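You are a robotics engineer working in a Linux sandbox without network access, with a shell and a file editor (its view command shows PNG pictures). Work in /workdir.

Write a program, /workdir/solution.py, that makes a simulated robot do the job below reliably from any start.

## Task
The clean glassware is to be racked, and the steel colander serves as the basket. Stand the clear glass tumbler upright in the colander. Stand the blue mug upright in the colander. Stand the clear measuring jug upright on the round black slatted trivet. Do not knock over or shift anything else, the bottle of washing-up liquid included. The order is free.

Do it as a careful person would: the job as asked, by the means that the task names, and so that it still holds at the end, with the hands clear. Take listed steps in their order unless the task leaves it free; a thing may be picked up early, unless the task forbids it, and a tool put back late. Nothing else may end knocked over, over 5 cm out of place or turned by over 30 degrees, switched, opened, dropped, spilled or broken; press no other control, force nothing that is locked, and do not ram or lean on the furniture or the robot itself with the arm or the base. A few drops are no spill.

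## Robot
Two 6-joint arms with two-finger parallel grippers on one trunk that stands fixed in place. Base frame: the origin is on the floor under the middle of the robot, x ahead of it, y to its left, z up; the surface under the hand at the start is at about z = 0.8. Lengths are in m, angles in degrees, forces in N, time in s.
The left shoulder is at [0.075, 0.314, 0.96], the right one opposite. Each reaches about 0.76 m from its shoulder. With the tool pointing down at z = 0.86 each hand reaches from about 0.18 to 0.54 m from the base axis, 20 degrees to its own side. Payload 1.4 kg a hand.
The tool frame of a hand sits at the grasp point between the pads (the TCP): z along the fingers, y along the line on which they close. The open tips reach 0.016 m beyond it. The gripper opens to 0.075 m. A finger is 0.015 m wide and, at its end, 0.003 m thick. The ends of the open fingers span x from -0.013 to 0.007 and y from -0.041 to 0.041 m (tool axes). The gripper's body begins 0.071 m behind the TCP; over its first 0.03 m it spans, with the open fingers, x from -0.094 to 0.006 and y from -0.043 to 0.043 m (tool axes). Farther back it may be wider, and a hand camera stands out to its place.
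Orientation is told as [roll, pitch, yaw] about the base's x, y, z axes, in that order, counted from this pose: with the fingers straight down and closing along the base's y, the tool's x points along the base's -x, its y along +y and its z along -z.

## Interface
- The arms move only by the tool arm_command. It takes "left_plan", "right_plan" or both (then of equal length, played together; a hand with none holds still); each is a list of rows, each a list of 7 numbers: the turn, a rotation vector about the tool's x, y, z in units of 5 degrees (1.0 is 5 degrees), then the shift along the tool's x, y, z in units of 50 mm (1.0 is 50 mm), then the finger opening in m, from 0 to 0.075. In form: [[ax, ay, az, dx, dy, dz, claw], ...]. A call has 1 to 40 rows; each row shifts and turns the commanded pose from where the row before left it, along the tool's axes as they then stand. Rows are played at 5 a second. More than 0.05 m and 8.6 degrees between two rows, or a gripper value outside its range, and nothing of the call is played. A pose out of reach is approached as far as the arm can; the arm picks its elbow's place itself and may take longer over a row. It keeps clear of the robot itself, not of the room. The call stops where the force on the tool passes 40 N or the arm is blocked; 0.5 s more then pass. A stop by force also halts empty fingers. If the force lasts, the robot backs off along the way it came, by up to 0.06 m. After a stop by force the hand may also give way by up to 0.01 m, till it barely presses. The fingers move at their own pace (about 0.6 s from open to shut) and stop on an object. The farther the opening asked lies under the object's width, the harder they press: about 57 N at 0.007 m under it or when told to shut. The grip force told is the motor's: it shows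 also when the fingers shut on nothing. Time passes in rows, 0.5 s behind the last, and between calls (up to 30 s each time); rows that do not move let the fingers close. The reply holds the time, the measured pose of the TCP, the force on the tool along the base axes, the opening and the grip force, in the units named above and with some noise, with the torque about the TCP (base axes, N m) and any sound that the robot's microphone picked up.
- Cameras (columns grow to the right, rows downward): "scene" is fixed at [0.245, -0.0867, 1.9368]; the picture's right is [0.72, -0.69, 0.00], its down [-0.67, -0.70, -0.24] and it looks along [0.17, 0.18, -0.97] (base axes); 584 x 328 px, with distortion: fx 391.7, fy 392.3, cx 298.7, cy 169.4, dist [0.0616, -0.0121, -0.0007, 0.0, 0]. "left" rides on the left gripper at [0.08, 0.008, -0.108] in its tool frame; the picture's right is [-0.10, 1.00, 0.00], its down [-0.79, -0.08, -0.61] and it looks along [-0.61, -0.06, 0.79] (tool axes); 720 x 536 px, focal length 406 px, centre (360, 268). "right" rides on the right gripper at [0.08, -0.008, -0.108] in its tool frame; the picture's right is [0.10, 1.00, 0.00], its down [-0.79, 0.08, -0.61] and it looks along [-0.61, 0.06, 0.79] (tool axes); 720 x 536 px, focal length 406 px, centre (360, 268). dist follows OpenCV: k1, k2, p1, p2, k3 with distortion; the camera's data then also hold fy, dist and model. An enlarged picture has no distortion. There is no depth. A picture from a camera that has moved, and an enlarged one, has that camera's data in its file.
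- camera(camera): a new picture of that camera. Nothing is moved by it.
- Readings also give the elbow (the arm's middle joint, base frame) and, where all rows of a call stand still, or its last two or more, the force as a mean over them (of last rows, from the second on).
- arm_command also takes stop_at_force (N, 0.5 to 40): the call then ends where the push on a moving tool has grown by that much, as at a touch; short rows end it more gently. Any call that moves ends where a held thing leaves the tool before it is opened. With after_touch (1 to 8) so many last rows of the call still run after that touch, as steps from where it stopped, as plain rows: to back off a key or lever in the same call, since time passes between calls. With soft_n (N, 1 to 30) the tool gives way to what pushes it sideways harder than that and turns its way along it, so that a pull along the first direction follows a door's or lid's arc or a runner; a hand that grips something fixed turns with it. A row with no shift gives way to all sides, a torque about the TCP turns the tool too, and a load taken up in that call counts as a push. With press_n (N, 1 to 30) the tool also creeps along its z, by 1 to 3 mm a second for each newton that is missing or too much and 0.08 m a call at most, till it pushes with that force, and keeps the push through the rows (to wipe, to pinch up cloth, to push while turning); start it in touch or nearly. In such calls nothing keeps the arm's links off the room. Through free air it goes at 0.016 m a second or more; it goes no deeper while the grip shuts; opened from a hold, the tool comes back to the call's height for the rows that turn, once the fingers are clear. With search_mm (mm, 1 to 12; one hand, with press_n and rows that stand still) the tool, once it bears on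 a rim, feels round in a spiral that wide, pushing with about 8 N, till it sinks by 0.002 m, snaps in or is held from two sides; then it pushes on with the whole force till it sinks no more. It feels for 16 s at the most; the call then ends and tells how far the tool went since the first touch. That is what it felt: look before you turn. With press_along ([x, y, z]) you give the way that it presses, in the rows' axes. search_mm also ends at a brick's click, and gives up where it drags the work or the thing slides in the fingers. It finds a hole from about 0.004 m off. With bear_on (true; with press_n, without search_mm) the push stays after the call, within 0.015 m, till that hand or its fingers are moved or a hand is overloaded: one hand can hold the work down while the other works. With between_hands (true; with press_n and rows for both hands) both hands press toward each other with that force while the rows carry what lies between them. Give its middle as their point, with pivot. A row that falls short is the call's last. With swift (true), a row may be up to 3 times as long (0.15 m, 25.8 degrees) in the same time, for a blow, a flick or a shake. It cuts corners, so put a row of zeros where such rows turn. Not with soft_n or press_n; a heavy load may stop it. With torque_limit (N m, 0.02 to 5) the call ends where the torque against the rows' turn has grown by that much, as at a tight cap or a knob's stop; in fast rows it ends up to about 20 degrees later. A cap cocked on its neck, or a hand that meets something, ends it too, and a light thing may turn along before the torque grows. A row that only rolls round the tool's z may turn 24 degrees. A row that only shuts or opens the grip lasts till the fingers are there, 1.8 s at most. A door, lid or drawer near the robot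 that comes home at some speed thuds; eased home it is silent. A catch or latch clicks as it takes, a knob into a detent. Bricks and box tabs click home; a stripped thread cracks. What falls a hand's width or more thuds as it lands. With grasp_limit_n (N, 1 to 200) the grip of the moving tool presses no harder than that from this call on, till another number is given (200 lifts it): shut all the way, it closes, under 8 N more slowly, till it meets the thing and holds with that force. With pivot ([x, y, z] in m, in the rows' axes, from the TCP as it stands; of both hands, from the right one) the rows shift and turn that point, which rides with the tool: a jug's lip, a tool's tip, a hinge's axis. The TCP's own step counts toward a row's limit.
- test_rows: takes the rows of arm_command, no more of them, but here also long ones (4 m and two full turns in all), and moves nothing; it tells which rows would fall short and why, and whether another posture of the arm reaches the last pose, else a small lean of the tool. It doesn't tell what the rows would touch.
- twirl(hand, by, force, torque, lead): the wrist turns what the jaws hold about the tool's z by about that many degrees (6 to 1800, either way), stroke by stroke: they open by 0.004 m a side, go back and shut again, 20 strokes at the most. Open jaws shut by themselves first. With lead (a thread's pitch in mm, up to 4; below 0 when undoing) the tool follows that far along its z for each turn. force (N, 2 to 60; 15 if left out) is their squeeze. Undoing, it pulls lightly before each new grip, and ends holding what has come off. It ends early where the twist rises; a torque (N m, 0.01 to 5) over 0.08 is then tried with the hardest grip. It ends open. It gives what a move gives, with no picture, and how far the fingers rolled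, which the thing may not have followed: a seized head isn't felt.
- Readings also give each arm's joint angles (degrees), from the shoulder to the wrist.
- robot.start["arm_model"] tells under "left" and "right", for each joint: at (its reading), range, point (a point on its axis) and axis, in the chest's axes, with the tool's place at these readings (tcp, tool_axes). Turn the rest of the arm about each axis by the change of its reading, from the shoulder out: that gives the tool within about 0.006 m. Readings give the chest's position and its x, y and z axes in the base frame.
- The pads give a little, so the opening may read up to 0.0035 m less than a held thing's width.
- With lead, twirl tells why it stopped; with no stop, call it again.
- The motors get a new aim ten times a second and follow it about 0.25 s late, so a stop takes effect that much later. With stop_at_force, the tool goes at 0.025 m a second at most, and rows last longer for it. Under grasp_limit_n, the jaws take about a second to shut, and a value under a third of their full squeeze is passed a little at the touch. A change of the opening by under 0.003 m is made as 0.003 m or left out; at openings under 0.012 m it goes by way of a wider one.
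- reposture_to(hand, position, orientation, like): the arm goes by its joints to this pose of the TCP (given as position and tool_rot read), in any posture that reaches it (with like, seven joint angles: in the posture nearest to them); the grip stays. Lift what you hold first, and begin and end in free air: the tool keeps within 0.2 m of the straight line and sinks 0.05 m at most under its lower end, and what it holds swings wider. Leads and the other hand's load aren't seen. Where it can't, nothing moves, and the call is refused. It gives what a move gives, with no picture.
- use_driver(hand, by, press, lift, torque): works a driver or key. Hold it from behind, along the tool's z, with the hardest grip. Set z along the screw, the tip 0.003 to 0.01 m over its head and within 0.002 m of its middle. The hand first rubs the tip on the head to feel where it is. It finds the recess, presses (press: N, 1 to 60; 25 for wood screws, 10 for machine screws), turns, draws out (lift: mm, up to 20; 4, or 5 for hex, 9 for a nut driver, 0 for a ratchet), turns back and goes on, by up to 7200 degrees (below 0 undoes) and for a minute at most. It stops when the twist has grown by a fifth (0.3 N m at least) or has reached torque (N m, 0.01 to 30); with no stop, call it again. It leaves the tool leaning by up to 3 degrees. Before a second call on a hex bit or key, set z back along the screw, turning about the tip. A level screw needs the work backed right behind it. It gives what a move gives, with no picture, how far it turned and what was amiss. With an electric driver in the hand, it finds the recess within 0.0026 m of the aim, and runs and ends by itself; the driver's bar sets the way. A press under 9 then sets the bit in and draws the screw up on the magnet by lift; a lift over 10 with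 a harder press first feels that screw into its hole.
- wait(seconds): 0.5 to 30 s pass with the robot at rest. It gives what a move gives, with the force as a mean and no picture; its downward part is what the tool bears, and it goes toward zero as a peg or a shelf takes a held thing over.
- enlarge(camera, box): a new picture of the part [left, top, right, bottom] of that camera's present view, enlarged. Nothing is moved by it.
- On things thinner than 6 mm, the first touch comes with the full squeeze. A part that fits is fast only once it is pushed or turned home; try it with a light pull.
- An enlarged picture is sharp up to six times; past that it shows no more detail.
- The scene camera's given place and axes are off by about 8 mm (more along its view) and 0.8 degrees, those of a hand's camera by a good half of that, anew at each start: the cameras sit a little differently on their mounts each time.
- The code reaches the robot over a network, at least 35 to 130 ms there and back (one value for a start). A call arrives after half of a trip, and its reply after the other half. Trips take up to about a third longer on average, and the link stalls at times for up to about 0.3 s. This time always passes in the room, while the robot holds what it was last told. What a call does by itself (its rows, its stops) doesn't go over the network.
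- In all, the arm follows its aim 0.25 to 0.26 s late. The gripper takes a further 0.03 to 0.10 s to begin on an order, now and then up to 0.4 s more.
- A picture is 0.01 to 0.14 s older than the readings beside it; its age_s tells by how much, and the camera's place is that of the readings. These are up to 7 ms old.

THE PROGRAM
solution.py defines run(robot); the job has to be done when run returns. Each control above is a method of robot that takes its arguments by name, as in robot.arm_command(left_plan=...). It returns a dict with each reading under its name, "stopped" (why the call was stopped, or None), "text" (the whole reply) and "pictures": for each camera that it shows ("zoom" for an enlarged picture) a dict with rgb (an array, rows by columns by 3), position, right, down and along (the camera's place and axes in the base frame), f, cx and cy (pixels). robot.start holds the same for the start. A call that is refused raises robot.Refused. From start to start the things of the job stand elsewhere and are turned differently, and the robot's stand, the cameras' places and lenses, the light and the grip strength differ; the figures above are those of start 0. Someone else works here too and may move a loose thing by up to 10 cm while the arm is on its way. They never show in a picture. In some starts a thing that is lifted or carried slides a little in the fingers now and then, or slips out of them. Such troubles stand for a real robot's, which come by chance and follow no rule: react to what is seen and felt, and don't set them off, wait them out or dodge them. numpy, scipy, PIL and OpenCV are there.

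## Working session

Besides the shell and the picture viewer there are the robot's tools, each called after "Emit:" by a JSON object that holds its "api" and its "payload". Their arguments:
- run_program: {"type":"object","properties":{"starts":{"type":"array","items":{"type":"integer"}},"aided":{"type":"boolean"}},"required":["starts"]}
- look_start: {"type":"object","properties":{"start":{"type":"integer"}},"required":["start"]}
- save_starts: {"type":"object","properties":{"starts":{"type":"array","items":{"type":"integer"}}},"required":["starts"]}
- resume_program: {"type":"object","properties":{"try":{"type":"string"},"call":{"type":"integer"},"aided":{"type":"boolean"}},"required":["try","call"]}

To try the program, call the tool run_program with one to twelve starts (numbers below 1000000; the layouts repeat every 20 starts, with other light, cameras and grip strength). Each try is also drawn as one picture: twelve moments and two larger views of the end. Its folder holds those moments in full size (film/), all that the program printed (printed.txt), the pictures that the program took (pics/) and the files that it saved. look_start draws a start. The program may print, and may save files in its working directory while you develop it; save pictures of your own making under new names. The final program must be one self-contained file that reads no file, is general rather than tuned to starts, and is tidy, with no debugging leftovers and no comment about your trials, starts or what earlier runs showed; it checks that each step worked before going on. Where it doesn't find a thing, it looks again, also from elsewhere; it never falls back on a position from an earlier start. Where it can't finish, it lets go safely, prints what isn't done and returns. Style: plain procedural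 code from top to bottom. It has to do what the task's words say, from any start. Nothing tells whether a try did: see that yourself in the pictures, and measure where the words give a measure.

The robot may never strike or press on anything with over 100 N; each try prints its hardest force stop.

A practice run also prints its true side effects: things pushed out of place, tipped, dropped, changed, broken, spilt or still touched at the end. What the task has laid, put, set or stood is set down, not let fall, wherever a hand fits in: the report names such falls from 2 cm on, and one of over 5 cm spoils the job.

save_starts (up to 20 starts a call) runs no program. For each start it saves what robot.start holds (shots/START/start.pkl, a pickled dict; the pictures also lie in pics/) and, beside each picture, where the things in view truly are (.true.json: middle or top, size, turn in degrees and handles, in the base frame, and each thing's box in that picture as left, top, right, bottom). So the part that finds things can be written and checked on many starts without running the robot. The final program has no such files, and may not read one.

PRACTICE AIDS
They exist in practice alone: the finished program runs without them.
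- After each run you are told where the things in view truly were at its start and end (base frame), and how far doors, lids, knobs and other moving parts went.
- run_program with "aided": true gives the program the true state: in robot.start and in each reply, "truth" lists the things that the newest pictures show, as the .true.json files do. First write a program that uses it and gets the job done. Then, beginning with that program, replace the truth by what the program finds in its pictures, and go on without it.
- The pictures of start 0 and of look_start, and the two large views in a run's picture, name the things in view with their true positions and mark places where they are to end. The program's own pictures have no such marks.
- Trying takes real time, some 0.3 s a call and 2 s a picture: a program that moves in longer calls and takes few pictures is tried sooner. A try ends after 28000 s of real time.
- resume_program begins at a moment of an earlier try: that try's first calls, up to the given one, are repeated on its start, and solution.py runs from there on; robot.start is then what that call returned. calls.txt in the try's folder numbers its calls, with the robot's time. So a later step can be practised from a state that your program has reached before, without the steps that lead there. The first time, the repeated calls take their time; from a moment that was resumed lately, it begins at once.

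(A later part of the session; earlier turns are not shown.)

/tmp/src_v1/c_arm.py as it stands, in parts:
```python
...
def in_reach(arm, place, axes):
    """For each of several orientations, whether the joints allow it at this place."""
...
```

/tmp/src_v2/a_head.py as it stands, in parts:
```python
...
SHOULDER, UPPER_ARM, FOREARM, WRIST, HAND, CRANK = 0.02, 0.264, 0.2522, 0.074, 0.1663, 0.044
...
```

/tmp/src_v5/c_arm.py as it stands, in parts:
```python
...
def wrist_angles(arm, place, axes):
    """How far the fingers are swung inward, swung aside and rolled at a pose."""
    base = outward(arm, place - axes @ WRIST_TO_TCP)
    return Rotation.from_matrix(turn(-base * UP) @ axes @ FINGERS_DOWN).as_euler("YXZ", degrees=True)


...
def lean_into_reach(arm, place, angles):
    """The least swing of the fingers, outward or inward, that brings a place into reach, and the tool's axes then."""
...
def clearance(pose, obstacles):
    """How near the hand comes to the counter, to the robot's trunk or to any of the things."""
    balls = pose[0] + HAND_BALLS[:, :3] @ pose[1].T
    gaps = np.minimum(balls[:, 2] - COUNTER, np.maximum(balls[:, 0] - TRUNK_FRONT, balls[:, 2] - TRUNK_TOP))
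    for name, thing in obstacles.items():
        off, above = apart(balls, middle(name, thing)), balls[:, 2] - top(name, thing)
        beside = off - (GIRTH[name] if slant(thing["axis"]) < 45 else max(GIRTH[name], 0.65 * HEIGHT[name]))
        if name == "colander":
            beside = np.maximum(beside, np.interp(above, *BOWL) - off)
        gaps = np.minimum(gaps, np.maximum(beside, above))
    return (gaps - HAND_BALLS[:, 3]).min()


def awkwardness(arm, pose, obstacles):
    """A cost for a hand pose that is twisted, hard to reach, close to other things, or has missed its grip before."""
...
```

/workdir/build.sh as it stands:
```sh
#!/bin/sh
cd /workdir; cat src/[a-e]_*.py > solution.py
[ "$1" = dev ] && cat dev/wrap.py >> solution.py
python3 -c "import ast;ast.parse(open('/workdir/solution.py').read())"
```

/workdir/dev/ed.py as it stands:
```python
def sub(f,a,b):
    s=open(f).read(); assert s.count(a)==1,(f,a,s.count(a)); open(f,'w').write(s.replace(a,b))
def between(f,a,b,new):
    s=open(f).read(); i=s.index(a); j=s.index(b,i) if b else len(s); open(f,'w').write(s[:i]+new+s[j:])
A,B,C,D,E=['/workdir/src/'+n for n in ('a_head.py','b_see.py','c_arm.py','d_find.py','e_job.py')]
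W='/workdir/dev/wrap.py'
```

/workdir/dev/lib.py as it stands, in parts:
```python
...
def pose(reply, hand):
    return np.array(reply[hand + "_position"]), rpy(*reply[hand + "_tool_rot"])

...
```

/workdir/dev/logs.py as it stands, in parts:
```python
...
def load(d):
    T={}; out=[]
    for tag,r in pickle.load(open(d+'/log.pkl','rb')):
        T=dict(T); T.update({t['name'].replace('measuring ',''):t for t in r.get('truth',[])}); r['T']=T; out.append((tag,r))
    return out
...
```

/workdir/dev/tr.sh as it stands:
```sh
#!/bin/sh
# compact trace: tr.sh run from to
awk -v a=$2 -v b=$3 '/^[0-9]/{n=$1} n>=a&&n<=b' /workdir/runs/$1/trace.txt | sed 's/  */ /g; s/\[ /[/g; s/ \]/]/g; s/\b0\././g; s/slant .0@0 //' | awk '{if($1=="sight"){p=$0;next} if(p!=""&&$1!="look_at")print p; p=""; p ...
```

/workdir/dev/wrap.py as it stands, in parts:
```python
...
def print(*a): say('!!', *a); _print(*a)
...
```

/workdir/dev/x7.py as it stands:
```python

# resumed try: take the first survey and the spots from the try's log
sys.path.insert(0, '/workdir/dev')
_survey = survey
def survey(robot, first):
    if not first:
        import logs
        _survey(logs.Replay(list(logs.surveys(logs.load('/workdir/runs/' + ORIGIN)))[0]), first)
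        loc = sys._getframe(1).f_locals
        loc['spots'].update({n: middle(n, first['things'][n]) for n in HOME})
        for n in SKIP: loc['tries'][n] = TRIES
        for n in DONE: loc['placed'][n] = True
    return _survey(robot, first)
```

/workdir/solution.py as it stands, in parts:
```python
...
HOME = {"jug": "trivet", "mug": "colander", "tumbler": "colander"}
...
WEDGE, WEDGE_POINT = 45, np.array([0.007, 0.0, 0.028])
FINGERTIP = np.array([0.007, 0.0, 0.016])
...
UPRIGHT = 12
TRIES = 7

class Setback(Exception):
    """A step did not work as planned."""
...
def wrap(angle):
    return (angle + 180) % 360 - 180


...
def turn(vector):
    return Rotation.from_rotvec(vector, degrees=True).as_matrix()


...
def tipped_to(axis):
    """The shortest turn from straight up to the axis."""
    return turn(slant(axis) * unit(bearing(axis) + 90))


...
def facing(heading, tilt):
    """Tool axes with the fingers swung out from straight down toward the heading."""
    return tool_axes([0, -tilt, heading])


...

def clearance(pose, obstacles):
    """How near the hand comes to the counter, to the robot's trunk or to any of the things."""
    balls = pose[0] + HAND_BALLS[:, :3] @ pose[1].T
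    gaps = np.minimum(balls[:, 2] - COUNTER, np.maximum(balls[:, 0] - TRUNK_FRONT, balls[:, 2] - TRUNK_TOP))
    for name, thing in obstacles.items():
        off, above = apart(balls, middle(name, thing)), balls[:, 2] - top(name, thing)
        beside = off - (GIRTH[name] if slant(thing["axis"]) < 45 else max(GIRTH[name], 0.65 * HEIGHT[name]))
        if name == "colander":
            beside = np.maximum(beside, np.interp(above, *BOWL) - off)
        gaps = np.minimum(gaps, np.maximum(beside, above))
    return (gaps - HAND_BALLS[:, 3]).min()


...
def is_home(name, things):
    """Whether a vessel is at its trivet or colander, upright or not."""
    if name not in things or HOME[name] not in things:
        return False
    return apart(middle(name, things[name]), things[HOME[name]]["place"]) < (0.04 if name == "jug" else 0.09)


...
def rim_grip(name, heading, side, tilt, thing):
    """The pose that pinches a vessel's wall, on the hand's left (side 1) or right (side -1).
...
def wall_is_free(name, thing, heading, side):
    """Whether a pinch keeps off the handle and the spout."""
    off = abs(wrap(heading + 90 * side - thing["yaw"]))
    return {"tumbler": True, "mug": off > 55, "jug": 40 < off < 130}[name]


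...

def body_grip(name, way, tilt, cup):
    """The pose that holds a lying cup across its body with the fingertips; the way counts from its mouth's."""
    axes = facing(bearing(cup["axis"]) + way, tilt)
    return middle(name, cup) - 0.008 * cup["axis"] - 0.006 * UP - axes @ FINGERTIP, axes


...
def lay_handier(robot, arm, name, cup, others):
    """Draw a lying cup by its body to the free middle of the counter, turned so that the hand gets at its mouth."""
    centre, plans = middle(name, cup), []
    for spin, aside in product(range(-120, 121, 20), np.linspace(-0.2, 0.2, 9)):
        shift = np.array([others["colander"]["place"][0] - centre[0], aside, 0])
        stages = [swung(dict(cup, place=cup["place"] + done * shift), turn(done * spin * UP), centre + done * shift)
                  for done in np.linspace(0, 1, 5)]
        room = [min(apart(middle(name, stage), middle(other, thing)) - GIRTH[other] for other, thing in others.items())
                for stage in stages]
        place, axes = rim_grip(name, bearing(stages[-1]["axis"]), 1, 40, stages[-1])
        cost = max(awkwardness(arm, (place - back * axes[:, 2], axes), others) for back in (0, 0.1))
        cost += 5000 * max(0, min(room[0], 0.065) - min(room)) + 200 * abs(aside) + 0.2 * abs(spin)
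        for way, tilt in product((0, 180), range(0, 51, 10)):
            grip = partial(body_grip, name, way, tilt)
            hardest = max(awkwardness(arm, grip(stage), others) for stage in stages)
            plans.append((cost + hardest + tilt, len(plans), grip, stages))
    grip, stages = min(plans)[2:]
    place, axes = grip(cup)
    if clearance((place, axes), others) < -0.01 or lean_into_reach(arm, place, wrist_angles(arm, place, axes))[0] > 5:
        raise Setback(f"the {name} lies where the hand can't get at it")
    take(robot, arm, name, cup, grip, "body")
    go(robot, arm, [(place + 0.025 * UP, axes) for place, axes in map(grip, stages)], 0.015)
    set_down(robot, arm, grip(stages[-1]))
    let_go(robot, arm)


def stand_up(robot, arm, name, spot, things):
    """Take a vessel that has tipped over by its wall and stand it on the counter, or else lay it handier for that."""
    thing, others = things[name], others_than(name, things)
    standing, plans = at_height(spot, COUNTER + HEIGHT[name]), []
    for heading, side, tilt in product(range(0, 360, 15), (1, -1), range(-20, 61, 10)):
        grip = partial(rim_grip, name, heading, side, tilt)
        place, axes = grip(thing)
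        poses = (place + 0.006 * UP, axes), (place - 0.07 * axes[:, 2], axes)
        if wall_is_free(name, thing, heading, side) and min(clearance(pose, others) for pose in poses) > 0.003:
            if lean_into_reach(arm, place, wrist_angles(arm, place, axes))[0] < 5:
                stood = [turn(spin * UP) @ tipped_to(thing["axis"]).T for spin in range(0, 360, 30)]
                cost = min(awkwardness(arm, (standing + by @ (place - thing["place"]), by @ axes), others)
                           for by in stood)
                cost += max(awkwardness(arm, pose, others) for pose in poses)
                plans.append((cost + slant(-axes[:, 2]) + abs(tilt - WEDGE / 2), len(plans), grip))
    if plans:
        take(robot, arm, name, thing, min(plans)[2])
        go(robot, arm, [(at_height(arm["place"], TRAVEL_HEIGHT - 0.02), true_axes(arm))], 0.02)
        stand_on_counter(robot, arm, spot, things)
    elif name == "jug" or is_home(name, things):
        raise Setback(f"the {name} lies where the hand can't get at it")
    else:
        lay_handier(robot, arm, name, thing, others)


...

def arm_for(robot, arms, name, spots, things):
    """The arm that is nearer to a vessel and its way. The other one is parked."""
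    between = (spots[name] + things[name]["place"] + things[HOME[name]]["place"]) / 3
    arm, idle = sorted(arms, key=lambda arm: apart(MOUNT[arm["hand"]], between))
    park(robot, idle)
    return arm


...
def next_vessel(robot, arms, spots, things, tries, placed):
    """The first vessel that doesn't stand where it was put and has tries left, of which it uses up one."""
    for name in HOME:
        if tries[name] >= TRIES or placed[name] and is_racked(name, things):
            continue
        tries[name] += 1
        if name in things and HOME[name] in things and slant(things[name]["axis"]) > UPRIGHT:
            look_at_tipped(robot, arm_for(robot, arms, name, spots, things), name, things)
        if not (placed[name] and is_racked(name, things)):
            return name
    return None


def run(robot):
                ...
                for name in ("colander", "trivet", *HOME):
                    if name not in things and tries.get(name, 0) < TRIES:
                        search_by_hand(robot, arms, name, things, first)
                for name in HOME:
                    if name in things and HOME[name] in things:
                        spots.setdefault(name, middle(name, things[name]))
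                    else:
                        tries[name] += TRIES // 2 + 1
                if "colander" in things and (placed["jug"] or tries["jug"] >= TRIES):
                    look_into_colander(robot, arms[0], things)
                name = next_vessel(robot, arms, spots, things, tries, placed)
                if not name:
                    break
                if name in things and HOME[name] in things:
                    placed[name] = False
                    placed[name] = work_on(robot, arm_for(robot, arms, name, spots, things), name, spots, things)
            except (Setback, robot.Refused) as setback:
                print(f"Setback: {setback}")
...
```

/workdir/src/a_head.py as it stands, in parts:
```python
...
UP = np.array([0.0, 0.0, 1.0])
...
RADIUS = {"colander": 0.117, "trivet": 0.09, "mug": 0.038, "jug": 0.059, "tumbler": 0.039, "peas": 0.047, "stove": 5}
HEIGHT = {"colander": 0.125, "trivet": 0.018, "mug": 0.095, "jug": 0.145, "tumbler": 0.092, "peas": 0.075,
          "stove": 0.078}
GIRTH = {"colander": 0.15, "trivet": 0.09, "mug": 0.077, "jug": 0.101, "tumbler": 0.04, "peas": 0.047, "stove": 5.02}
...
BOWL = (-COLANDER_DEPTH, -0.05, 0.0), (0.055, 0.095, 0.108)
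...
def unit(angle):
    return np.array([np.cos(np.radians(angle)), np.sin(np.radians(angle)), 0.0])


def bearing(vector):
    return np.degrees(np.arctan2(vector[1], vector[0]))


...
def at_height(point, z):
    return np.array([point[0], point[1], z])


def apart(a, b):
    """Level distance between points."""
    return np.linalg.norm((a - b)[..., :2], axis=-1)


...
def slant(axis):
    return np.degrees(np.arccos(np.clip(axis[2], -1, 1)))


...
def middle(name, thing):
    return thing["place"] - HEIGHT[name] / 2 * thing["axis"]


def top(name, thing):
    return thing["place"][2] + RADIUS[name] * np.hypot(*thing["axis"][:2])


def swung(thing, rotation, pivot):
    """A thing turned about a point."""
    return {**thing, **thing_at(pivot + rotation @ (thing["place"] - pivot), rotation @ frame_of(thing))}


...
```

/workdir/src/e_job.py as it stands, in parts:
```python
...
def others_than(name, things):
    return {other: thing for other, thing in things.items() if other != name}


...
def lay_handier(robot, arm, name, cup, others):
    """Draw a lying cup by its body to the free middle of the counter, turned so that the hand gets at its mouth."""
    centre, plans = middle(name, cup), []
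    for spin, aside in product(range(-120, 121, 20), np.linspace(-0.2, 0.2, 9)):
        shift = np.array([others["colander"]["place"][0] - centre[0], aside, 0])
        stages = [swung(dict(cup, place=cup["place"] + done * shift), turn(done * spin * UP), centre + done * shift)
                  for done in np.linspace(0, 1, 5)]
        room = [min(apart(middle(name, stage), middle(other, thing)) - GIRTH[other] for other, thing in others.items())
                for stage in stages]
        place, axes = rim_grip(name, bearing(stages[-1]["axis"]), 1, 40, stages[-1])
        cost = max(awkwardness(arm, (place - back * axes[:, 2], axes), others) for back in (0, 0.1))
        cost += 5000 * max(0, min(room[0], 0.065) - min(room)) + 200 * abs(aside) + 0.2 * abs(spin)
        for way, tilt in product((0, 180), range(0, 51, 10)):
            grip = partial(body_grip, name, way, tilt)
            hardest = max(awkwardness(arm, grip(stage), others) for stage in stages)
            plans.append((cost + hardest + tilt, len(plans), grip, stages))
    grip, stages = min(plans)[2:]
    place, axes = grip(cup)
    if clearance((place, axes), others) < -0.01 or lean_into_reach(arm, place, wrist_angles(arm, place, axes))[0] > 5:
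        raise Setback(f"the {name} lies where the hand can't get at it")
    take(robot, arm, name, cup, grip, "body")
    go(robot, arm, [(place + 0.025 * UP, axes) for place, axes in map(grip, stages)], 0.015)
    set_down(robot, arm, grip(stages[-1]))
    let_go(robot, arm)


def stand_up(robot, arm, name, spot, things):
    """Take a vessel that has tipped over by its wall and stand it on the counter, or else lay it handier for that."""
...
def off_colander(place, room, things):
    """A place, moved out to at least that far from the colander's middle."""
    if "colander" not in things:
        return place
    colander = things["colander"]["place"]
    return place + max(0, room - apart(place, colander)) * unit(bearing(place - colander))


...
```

```bash
cd /workdir && cat > /tmp/e.py <<'EOF'
import sys; sys.path.insert(0,'/workdir/dev')
from ed import *
sub(E,'''    if clearance((place, axes), others) < -0.01 or lean_into_reach(arm, place, wrist_angles(arm, place, axes))[0] > 5:
''','''    hemmed_in = clearance((place, axes), others_than("stove", others)) < -0.01  # the fingers stay beside the cup
    if hemmed_in or lean_into_reach(arm, place, wrist_angles(arm, place, axes))[0] > 5:
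''')
EOF
python3 /tmp/e.py; cat > dev/lay.py <<'EOF'
import sys,glob,os,time; sys.path.insert(0,'/workdir/dev')
from logs import *
from multiprocessing import Pool
exec(''.join(open('/workdir/src/'+n).read() for n in ('a_head.py','b_see.py','c_arm.py','d_find.py','e_job.py')))
R={n:th for n,th,T in pickle.load(open('/tmp/things.pkl','rb'))}
class Done(Exception): pass
def take(robot,arm,name,thing,grip,part='wall'):
    raise Done(part,grip(thing),sys._getframe(1).f_locals.get('stages'))
arm={'hand':'left','misses':[]}
def one(a):
    n,name,way=a; th=dict(R[n]); P=th['peas']['place']; th['stove']=dict(place=at_height(P+[5.02,.6,0],.878),axis=UP,yaw=0)
    if name=='tumbler': del th['mug']
    spot=middle(name,th[name]); c=at_height(spot+0.14*unit(way),.838); c[0]=min(c[0],P[0]-.03)
    if c[0]<P[0]-.3: return f'{way}:off'
    c=off_colander(c,.15,th)
    t=dict(place=c+.047*unit(way),axis=unit(way)+[0,0,.02],yaw=way+63); s=f'{way}:'
    for _ in range(3):
        th[name]=t
        try: stand_up(None,arm,name,spot,th)
        except Done as e:
            part,(p,ax),st=e.args; s+=f"{part[0]}{slant(-ax[:,2]):.0f}/{awkwardness(arm,(p,ax),others_than(name,th)):.0f}"
            if part=='wall': return s
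            t=st[-1]; m=middle(name,t)-c; s+=f"({m[0]*100:.0f},{m[1]*100:.0f}@{bearing(t['axis']):.0f})"
        except Setback as e: return s+'X'
    return s
for n,name in [(138,'mug'),(62,'mug'),(81,'mug'),(131,'mug'),(131,'tumbler'),(139,'tumbler'),(104,'tumbler')]:
    t0=time.time()
    with Pool(2) as p: print(n,name,*p.map(one,[(n,name,w) for w in (-75,-45,-15,15,45,75,105,135)]),f'{(time.time()-t0)/4:.0f}s')
EOF
python3 dev/lay.py
```

```text
138 mug -75:X -45:X -15:X 15:X 45:X 75:b0/150(-4,-0@115)b0/159(-4,-0@115)b0/159(-4,-0@115) 105:w47/129 135:w64/215 16s
62 mug -75:X -45:X -15:X 15:X 45:X 75:w41/80 105:X 135:w52/100 11s
81 mug -75:b0/145(6,20@-75)b0/66(6,30@-75)w32/136 -45:X -15:X 15:b0/41(-4,-0@115)w48/65 45:b0/9(-0,-0@125)w35/97 75:b0/28(6,-0@135)w41/92 105:off 135:off 15s
131 mug -75:b0/173(6,15@-95)b10/60(6,25@145)w48/99 -45:X -15:X 15:b10/131(-4,-0@115)w37/95 45:b10/35(-0,-5@125)w35/111 75:b0/59(6,-10@115)w37/96 105:w41/75 135:off 14s
131 tumbler -75:X -45:X -15:X 15:X 45:b30/157(-13,5@125)w29/152 75:X 105:w52/65 135:w29/145 12s
139 tumbler -75:X -45:X -15:b20/64(-10,20@105)w39/128 15:b20/79(-10,5@95)w30/118 45:b40/116(-10,10@105)w39/124 75:w76/176 105:w39/132 135:w52/144 11s
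104 tumbler -75:b0/127(5,20@-95)w44/112 -45:b0/183(-1,20@-85)w37/121 -15:X 15:X 45:X 75:X 105:w41/78 135:off 12s
```

```bash
cd /workdir && cat > /tmp/e.py <<'EOF'
import sys; sys.path.insert(0,'/workdir/dev')
from ed import *
sub(A,'''def swung(thing''','''def beside(places, name, thing):
    """How far places lie outside a thing, as seen from above."""
    girth = GIRTH[name] if slant(thing["axis"]) < 45 else max(GIRTH[name], 0.65 * HEIGHT[name])
    if name == "colander":
        off_handles = abs((places - thing["place"]) @ unit(thing["yaw"] + 90))
        girth = np.interp(off_handles, (0.045, 0.08), (girth, RADIUS[name]))
    return apart(places, middle(name, thing)) - girth


def swung(thing''')
between(C,'''        off, above = apart(balls''','''    return (gaps - HAND''','''        aside, above = beside(balls, name, thing), balls[:, 2] - top(name, thing)
        if name == "colander":
            aside = np.maximum(aside, np.interp(above, *BOWL) - apart(balls, thing["place"]))
        gaps = np.minimum(gaps, np.maximum(aside, above))
''')
sub(E,'''        room = [min(apart(middle(name, stage), middle(other, thing)) - GIRTH[other] for other, thing in others.items())
                for stage in stages]
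''','''        room = [min(beside(middle(name, stage), *other) for other in others.items()) for stage in stages]
''')
L='/workdir/dev/lay.py'
sub(L,'''    c=off_colander(c,.15,th)
''','''    c=off_colander(c,.16,th)
    if name=='mug' and apart(c,th['tumbler']['place'])<.085: return f'{way}:hit'
''')
sub(L,'''return s+'X\'''','''
            l=e.__traceback__
            while l.tb_next: l=l.tb_next
            l=l.tb_frame.f_locals; return s+'X'+('h' if l.get('hemmed_in') else 'r')''')
EOF
python3 /tmp/e.py; python3 dev/lay.py
```

```text
138 mug -75:b30/169(-9,5@-115)b0/107(-9,5@-115)b0/107(-9,5@-115) -45:b30/147(-12,20@75)b0/92(-12,20@115)b0/84(-12,20@115) -15:Xr 15:Xr 45:Xr 75:hit 105:hit 135:w64/215 20s
62 mug -75:Xh -45:Xh -15:Xr 15:Xr 45:Xr 75:hit 105:hit 135:w52/100 12s
81 mug -75:b10/150(6,0@-95)b20/142(6,0@-95)b20/142(6,0@-95) -45:hit -15:hit 15:b0/41(-4,-0@115)w48/65 45:b0/9(-0,-0@125)w35/97 75:b0/28(6,-0@135)w41/92 105:off 135:off 12s
131 mug -75:b0/118(7,15@-75)b0/75(7,15@-75)b0/75(7,15@-75) -45:hit -15:hit 15:b10/131(-4,-0@115)w37/95 45:b10/35(-0,-5@125)w35/111 75:b0/59(6,-10@115)w37/96 105:w41/75 135:off 11s
131 tumbler -75:Xr -45:b30/173(-13,10@-85)b0/103(-13,25@-85)w48/102 -15:Xr 15:Xr 45:b30/157(-13,5@125)w29/152 75:Xr 105:w52/65 135:w29/145 16s
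139 tumbler -75:b40/167(-9,15@-95)b0/81(-9,30@-95)w44/104 -45:Xr -15:b20/64(-10,20@105)w39/128 15:b20/79(-10,5@95)w30/118 45:b40/116(-10,10@105)w39/124 75:w76/176 105:w39/132 135:w52/144 14s
104 tumbler -75:b0/127(5,20@-95)w44/112 -45:b0/183(-1,20@-85)w37/121 -15:Xr 15:Xr 45:Xr 75:Xr 105:w41/78 135:off 13s
```

```bash
cd /workdir && cat > /tmp/e.py <<'EOF'
import sys; sys.path.insert(0,'/workdir/dev')
from ed import *
between(E,'def body_grip(','''    return middle(name, cup) - 0.008''','''def body_grip(name, way, tilt, roll, cup):
    """The pose that holds a lying cup across its body with the fingertips. The way counts from that of its mouth."""
    axes = turn(roll * cup["axis"]) @ facing(bearing(cup["axis"]) + way, tilt)
''')
sub(E,'''- 0.008 * cup["axis"] - 0.006 * UP - axes @ FINGERTIP, axes''','''- 0.008 * cup["axis"] + 0.006 * axes[:, 2] - axes @ FINGERTIP, axes''')
sub(C,'''def clearance(pose''','''def in_reach(arm, pose):
    return lean_into_reach(arm, pose[0], wrist_angles(arm, *pose))[0] < 5


def clearance(pose''')
sub(E,'''        if wall_is_free(name, thing, heading, side) and min(clearance(pose, others) for pose in poses) > 0.003:
            if lean_into_reach(arm, place, wrist_angles(arm, place, axes))[0] < 5:
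                stood = [turn(spin * UP) @ tipped_to(thing["axis"]).T for spin in range(0, 360, 30)]
                cost = min(awkwardness(arm, (standing + by @ (place - thing["place"]), by @ axes), others)
                           for by in stood)
                cost += max(awkwardness(arm, pose, others) for pose in poses)
                plans.append((cost + slant(-axes[:, 2]) + abs(tilt - WEDGE / 2), len(plans), grip))
''','''        clear = wall_is_free(name, thing, heading, side) and min(clearance(pose, others) for pose in poses) > 0.003
        if clear and in_reach(arm, (place, axes)):
            stood = [turn(spin * UP) @ tipped_to(thing["axis"]).T for spin in range(0, 360, 30)]
            cost = min(awkwardness(arm, (standing + by @ (place - thing["place"]), by @ axes), others) for by in stood)
            cost += max(awkwardness(arm, pose, others) for pose in poses)
            plans.append((cost + slant(-axes[:, 2]) + abs(tilt - WEDGE / 2), len(plans), grip))
''')
between(E,'''    centre, plans = middle(name, cup), []''','''    take(robot, arm, name, cup, grip, "body")''','''    centre, grips, plans = middle(name, cup), [], []
    for way, tilt, roll in product((0, 180), range(0, 51, 10), range(-30, 31, 10)):
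        grip = partial(body_grip, name, way, tilt, roll)
        # The fingers stay beside the cup, so no nearer to the stove than it is.
        if in_reach(arm, grip(cup)) and clearance(grip(cup), others_than("stove", others)) > -0.01:
            grips.append((awkwardness(arm, grip(cup), others) + 2 * np.hypot(tilt, roll), len(grips), way, grip))
    grips = [min(each for each in grips if each[2] == way) for way in {each[2] for each in grips}]
    for spin, aside in product(range(-180, 181, 15), np.linspace(-0.2, 0.2, 9)):
        shift = np.array([others["colander"]["place"][0] - centre[0], aside, 0])
        stages = [dict(cup, place=cup["place"] + done * shift) for done in np.linspace(0, 1, 4)]
        stages += [swung(stages[-1], turn(done * spin * UP), centre + shift) for done in (0.5, 1)]
        room = [min(beside(middle(name, stage), *other) for other in others.items()) for stage in stages]
        mouth = bearing(stages[-1]["axis"])
        place, axes = rim_grip(name, mouth, 1, 40, stages[-1])
        cost = min(200, max(awkwardness(arm, (place - back * axes[:, 2], axes), others) for back in (0, 0.1)))
        cost += 5000 * max(0, min(room[0], 0.065) - min(room)) + 5000 * max(0, 0.07 - room[-1])
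        cost += 200 * abs(aside) + abs(wrap(mouth - 120))
        for grip_cost, _, _, grip in grips:
            hardest = max(awkwardness(arm, grip(stage), others) for stage in stages[3:])
            plans.append((cost + 0.5 * (grip_cost + hardest), len(plans), grip, stages))
    if not plans:
        raise Setback(f"the {name} lies where the hand can't get at it")
    grip, stages = min(plans)[2:]
''')
sub(A,'TRIES = 7','TRIES = 9')
EOF
python3 /tmp/e.py; python3 dev/lay.py;  ./build.sh dev && cat dev/x7.py >> solution.py && printf "ORIGIN='032_start138'; SKIP=[]; DONE=['jug']\n" >> solution.py
```

```text
138 mug -75:b51/73(-9,10@45)b20/61(-9,10@45)b20/61(-9,10@45) -45:b44/98(-12,10@45)w41/79 -15:b30/4(-14,5@30)b0/45(-14,5@75)b0/116(-14,5@75) 15:b22/35(-14,-0@45)w41/136 45:b20/65(-10,-5@45)b20/63(-10,-5@45)b20/63(-10,-5@45) 75:hit 105:hit 135:w64/215 5s
62 mug -75:b31/171(-1,10@60)w41/134 -45:b36/152(-8,10@60)w41/134 -15:b40/13(-11,5@30)b0/36(-11,5@45)b0/50(-11,5@45) 15:b31/46(-11,-0@60)w41/134 45:b10/42(-7,-5@60)w41/134 75:hit 105:hit 135:w52/100 3s
81 mug -75:b0/145(6,20@120)w32/101 -45:hit -15:hit 15:b10/14(-4,5@120)w32/100 45:b0/9(-0,-0@120)w32/98 75:b0/28(6,-5@120)w32/100 105:off 135:off 2s
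131 mug -75:b0/118(7,20@120)w41/90 -45:hit -15:hit 15:b28/48(-4,5@90)w64/87 45:b14/13(-0,-5@120)w32/112 75:b10/32(6,-0@120)w41/86 105:w41/75 135:off 2s
131 tumbler -75:b10/203(-12,15@120)w41/136 -45:b40/128(-13,20@105)w41/80 -15:b31/59(-13,15@90)w64/86 15:b40/25(-13,10@105)w52/66 45:b36/89(-13,0@120)w39/134 75:b28/51(-9,-5@120)w39/136 105:w52/65 135:w29/145 3s
139 tumbler -75:b30/182(-9,20@90)w29/120 -45:b20/162(-10,20@90)w29/119 -15:b40/25(-10,15@90)w39/119 15:b31/54(-10,15@105)w39/125 45:b36/101(-10,0@90)w29/119 75:w76/176 105:w39/132 135:w52/144 3s
104 tumbler -75:b0/127(5,10@105)w41/96 -45:b22/50(-1,10@105)w41/92 -15:b20/24(-5,-0@105)w41/96 15:b20/10(-5,0@105)w41/88 45:b20/20(-1,0@75)b14/47(-1,0@120)w52/78 75:b10/42(5,-5@120)w52/79 105:w41/78 135:off 4s
```

Emit:
{"api": "resume_program", "payload": {"try": "032_start138", "call": 109, "aided": true}}

```text
start 138: the program ran to its end; ended at 860 s after 339 calls; force stops 0; side effects: mug tipped; picture: runs/036_start138/film.png
truly, at the start (base frame, m): tumbler middle [0.528, 0.341, 0.846], turned 117.0 degrees; colander middle [0.486, -0.033, 0.862], turned 179.0 degrees; mug middle [0.495, 0.177, 0.847], turned 89.0 degrees; measuring jug middle [0.458, -0.284, 0.872], turned -29.0 degrees; trivet middle [0.753, -0.105, 0.809], turned 0.0 degrees; washing-up liquid middle [0.732, 0.037, 0.912], turned -23.0 degrees; cup of peas middle [0.68, -0.29, 0.838], turned -90.0 degrees; top counter unit drawer middle [0.61, 0.555, 0.684], slid to 0.0 (shut 0.0, open 0.475); right burner knob middle [0.689, 0.382, 0.851], turned to 0.0 degrees (shut 0.0, open 160.0); second counter unit drawer middle [0.61, 0.555, 0.562], slid to 0.0 (shut 0.0, open 0.475); cup of sweetcorn middle [0.805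, -0.335, 0.838], turned -90.0 degrees
truly, at the end (base frame, m): tumbler middle [0.478, -0.054, 0.868], turned 66.0 degrees; colander middle [0.486, -0.033, 0.862], turned 179.0 degrees; mug middle [0.46, 0.231, 0.831], turned 141.0 degrees; measuring jug middle [0.744, -0.108, 0.89], turned -148.0 degrees; trivet middle [0.753, -0.105, 0.809], turned 0.0 degrees; washing-up liquid middle [0.732, 0.037, 0.912], turned -23.0 degrees
truly, parts that move: top counter unit drawer slides from 0 (shut) to 475 (open) mm: 0 at the start, 0 to 0 on the way, 0 at the end; right burner knob turns from 0 (shut) to 160 (open) degrees: 0 at the start, 0 to 0 on the way, 0 at the end; second counter unit drawer slides from 0 (shut) to 475 (open) mm: 0 at the start, 0 to 0 on the way, 0 at the end; dial turns from 0 (shut) to 355 (open) degrees: 0 at the start, 0 to 0 on the way, 0 at the end
Not done: the mug is not seen standing at the colander.
END jug off 0.006 z 0.818 tilt 0; mug off 0.252 z 0.783 tilt 89; tumbler off 0.022 z 0.822 tilt 0; m-t 0.273
```

```bash
cd /workdir && dev/tr.sh 036_start138 14 50 200 | grep -v survey | head -40; cat > /tmp/e.py <<'EOF'
import sys; sys.path.insert(0,'/workdir/dev')
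from ed import *
sub(E,'''    """The first vessel that doesn't stand where it was put and has tries left, of which it uses up one."""
    for name in HOME:
''','''    """A vessel that isn't racked yet and has tries left, of which it uses up one.

    One that lies on the counter comes last, when there is the most room around it.
    """
    lying = [name for name in things if slant(things[name]["axis"]) > 30 and not is_home(name, things)]
    for name in sorted(HOME, key=lambda name: name in lying):
''')
sub(E,'''                if "colander" in things and (placed["jug"] or tries["jug"] >= TRIES):
''','''                jug_is_due = not placed["jug"] and tries["jug"] < TRIES and "jug" not in on_their_sides(things)
                if "colander" in things and not jug_is_due:
''')
sub(E,'''    lying = [name for name in things if slant(things[name]["axis"]) > 30 and not is_home(name, things)]
    for name in sorted(HOME, key=lambda name: name in lying):''','''    for name in sorted(HOME, key=lambda name: name in on_their_sides(things)):''')
sub(E,'''def arm_for(''','''def on_their_sides(things):
    """The vessels that lie on the counter."""
    return [name for name in things if slant(things[name]["axis"]) > 30 and not is_home(name, things)]


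def arm_for(''')
EOF
python3 /tmp/e.py; ./build.sh dev && cat dev/x7.py >> solution.py && printf "ORIGIN='032_start138'; SKIP=[]; DONE=['jug']\n" >> solution.py
```

```text
14 t202 view_from_above l10 [.483 .2 1.024] e [1 3 -1] [0 -19 -13] F [8 -1 3] w .0749 
 look_at mug [.692 .163 .847] err [38. -2. -32.] slant 89.8@-3 yaw 63 s 1.59 skew .7@11
== work mug
16 t210 take l10 [.58 .173 .964] e [-3 3 11] [0 -30 -3] F [-2 1 0] w .0749 mug[.653 .165 .878]t89 
 mount left (-11, 5, 6)
 look_at mug [.698 .166 .842] err [45. 1. -37.] slant 89.8@-3 yaw 64 s 1.16 skew .7@11
18 t212 take l3 [.608 .174 .92] e [-1 3 7] [0 -29 -3] F [-7 2 -1] w .0749 mug[.653 .165 .878]t89 
 look_at mug [.699 .168 .841] err [46. 2. -37.] slant 89.8@-3 yaw 64 s 1.15 skew .7@11
20 t215 close_on l7 [.642 .171 .863] e [-3 0 9] [-1 -31 -2] F [-7 1 0] w .0749 mug[.653 .165 .878]t89 
21 t216 close_on l3 [.644 .171 .86] e [-4 1 16] [-1 -31 -2] F [-2 0 4] w .0749 mug[.654 .165 .878]t89 
22 t217 close_on l1 [.644 .171 .86] e [-4 1 16] [0 -31 -2] F [4 -1 5] w .0741 mug[.654 .165 .878]t89 
23 t226 lay_handier l40 [.462 .215 .879] e [-11 4 -5] [1 -27 21] F [-6 2 -3] w .0741 mug[.471 .218 .896]t92 
24 t228 lay_handier l10 [.464 .213 .879] e [-9 2 -5] [2 -28 41] F [-5 3 -4] w .072 mug[.473 .219 .89]t92 
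25 t229 set_down l2 [.465 .212 .881] e [-9 1 -7] [2 -28 41] F [-4 2 -4] w .072 mug[.473 .218 .893]t92 
26 t230 set_down l3 [.476 .21 .877] e [-5 -1 -2] [0 -29 42] F [0 0 -2] w .072 mug[.486 .215 .888]t90 
27 t231 set_down l2 [.474 .21 .869] e [-7 -1 -2] [0 -29 42] F [-1 0 0] w .072 mug[.484 .216 .88]t91 
28 t232 set_down l2 [.475 .21 .867] e [-6 -1 4] [0 -29 42] F [1 -1 2] w .072 mug[.485 .216 .879]t90 
29 t233 set_down l2 [.475 .21 .865] e [-6 -1 10] [0 -30 41] F [2 -2 8] w .0718 mug[.485 .215 .878]t89 
30 t235 let_go l3 [.474 .21 .866] e [0 0 1] [0 -30 41] F [0 1 0] w .0718 mug[.485 .215 .878]t89 
31 t236 let_go l1 [.474 .21 .866] e [-1 0 1] [0 -30 41] F [-1 0 -1] w .0749 mug[.485 .215 .878]t89 
32 t238 let_go l7 [.472 .209 .945] e [-3 -1 -5] [1 -30 41] F [0 0 -1] w .0749 mug[.485 .215 .878]t89 
33 t242 park l20 [.15 .553 1.07] e [-2 -1 0] [1 -15 71] F [1 4 1] w .0749 mug[.485 .215 .878]t89 
43 t270 view_from_above l23 [.397 .03 1.022] e [3 1 -3] [-1 -18 -38] F [1 -1 -1] w .0749 mug[.485 .215 .878]t89 
 mount left (-10, 5, 3)
 look_at colander [.479 -.031 .933] err [-7. 2. 8.] yaw -180 s 1.10 skew .6@4
47 t274 view_from_above l11 [.377 .226 1.027] e [-1 0 2] [0 -19 -13] F [3 0 2] w .0749 mug[.485 .215 .878]t89 
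 look_at mug [.515 .247 .842] err [30. 32. -37.] slant 89.9@41 yaw 107 s 1.51 skew .6@4
== work mug
49 t283 take l14 [.449 .189 .963] e [2 0 8] [0 -20 41] F [2 -2 3] w .0749 mug[.485 .215 .878]t89 
 look_at mug [.516 .246 .842] err [31. 30. -36.] slant 90.1@41 yaw 107 s 1.13 skew .6@4
```

Emit:
{"api": "resume_program", "payload": {"try": "032_start138", "call": 109, "aided": true}}

```text
start 138: the program ran to its end; ended at 617 s after 221 calls; force stops 0; side effects: none; picture: runs/037_start138/film.png
truly, at the start (base frame, m): tumbler middle [0.528, 0.341, 0.846], turned 117.0 degrees; colander middle [0.486, -0.033, 0.862], turned 179.0 degrees; mug middle [0.495, 0.177, 0.847], turned 89.0 degrees; measuring jug middle [0.458, -0.284, 0.872], turned -29.0 degrees; trivet middle [0.753, -0.105, 0.809], turned 0.0 degrees; washing-up liquid middle [0.732, 0.037, 0.912], turned -23.0 degrees; cup of peas middle [0.68, -0.29, 0.838], turned -90.0 degrees; top counter unit drawer middle [0.61, 0.555, 0.684], slid to 0.0 (shut 0.0, open 0.475); right burner knob middle [0.689, 0.382, 0.851], turned to 0.0 degrees (shut 0.0, open 160.0); second counter unit drawer middle [0.61, 0.555, 0.562], slid to 0.0 (shut 0.0, open 0.475); cup of sweetcorn middle [0.805, -0.335, 0.838], turned -90.0 degrees
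truly, at the end (base frame, m): tumbler middle [0.477, -0.06, 0.87], turned 58.0 degrees; colander middle [0.486, -0.033, 0.862], turned 179.0 degrees; mug middle [0.518, 0.005, 0.894], turned -18.0 degrees; measuring jug middle [0.744, -0.108, 0.89], turned -148.0 degrees; trivet middle [0.753, -0.105, 0.809], turned 0.0 degrees; washing-up liquid middle [0.732, 0.037, 0.912], turned -23.0 degrees
truly, parts that move: top counter unit drawer slides from 0 (shut) to 475 (open) mm: 0 at the start, 0 to 0 on the way, 0 at the end; right burner knob turns from 0 (shut) to 160 (open) degrees: 0 at the start, 0 to 0 on the way, 0 at the end; second counter unit drawer slides from 0 (shut) to 475 (open) mm: 0 at the start, 0 to 0 on the way, 0 at the end; dial turns from 0 (shut) to 355 (open) degrees: 0 at the start, 0 to 0 on the way, 0 at the end; left burner knob turns from 0 (shut) to 160 (open) degrees: 0 at the start, 0 to 0 on the way, 0 at the end
Setback: stopped in row 9 (left hand): the held thing left the tool; the commanded pose is now the measured one
END jug off 0.006 z 0.818 tilt 0; mug off 0.046 z 0.847 tilt 2; tumbler off 0.028 z 0.824 tilt 4; m-t 0.074
```

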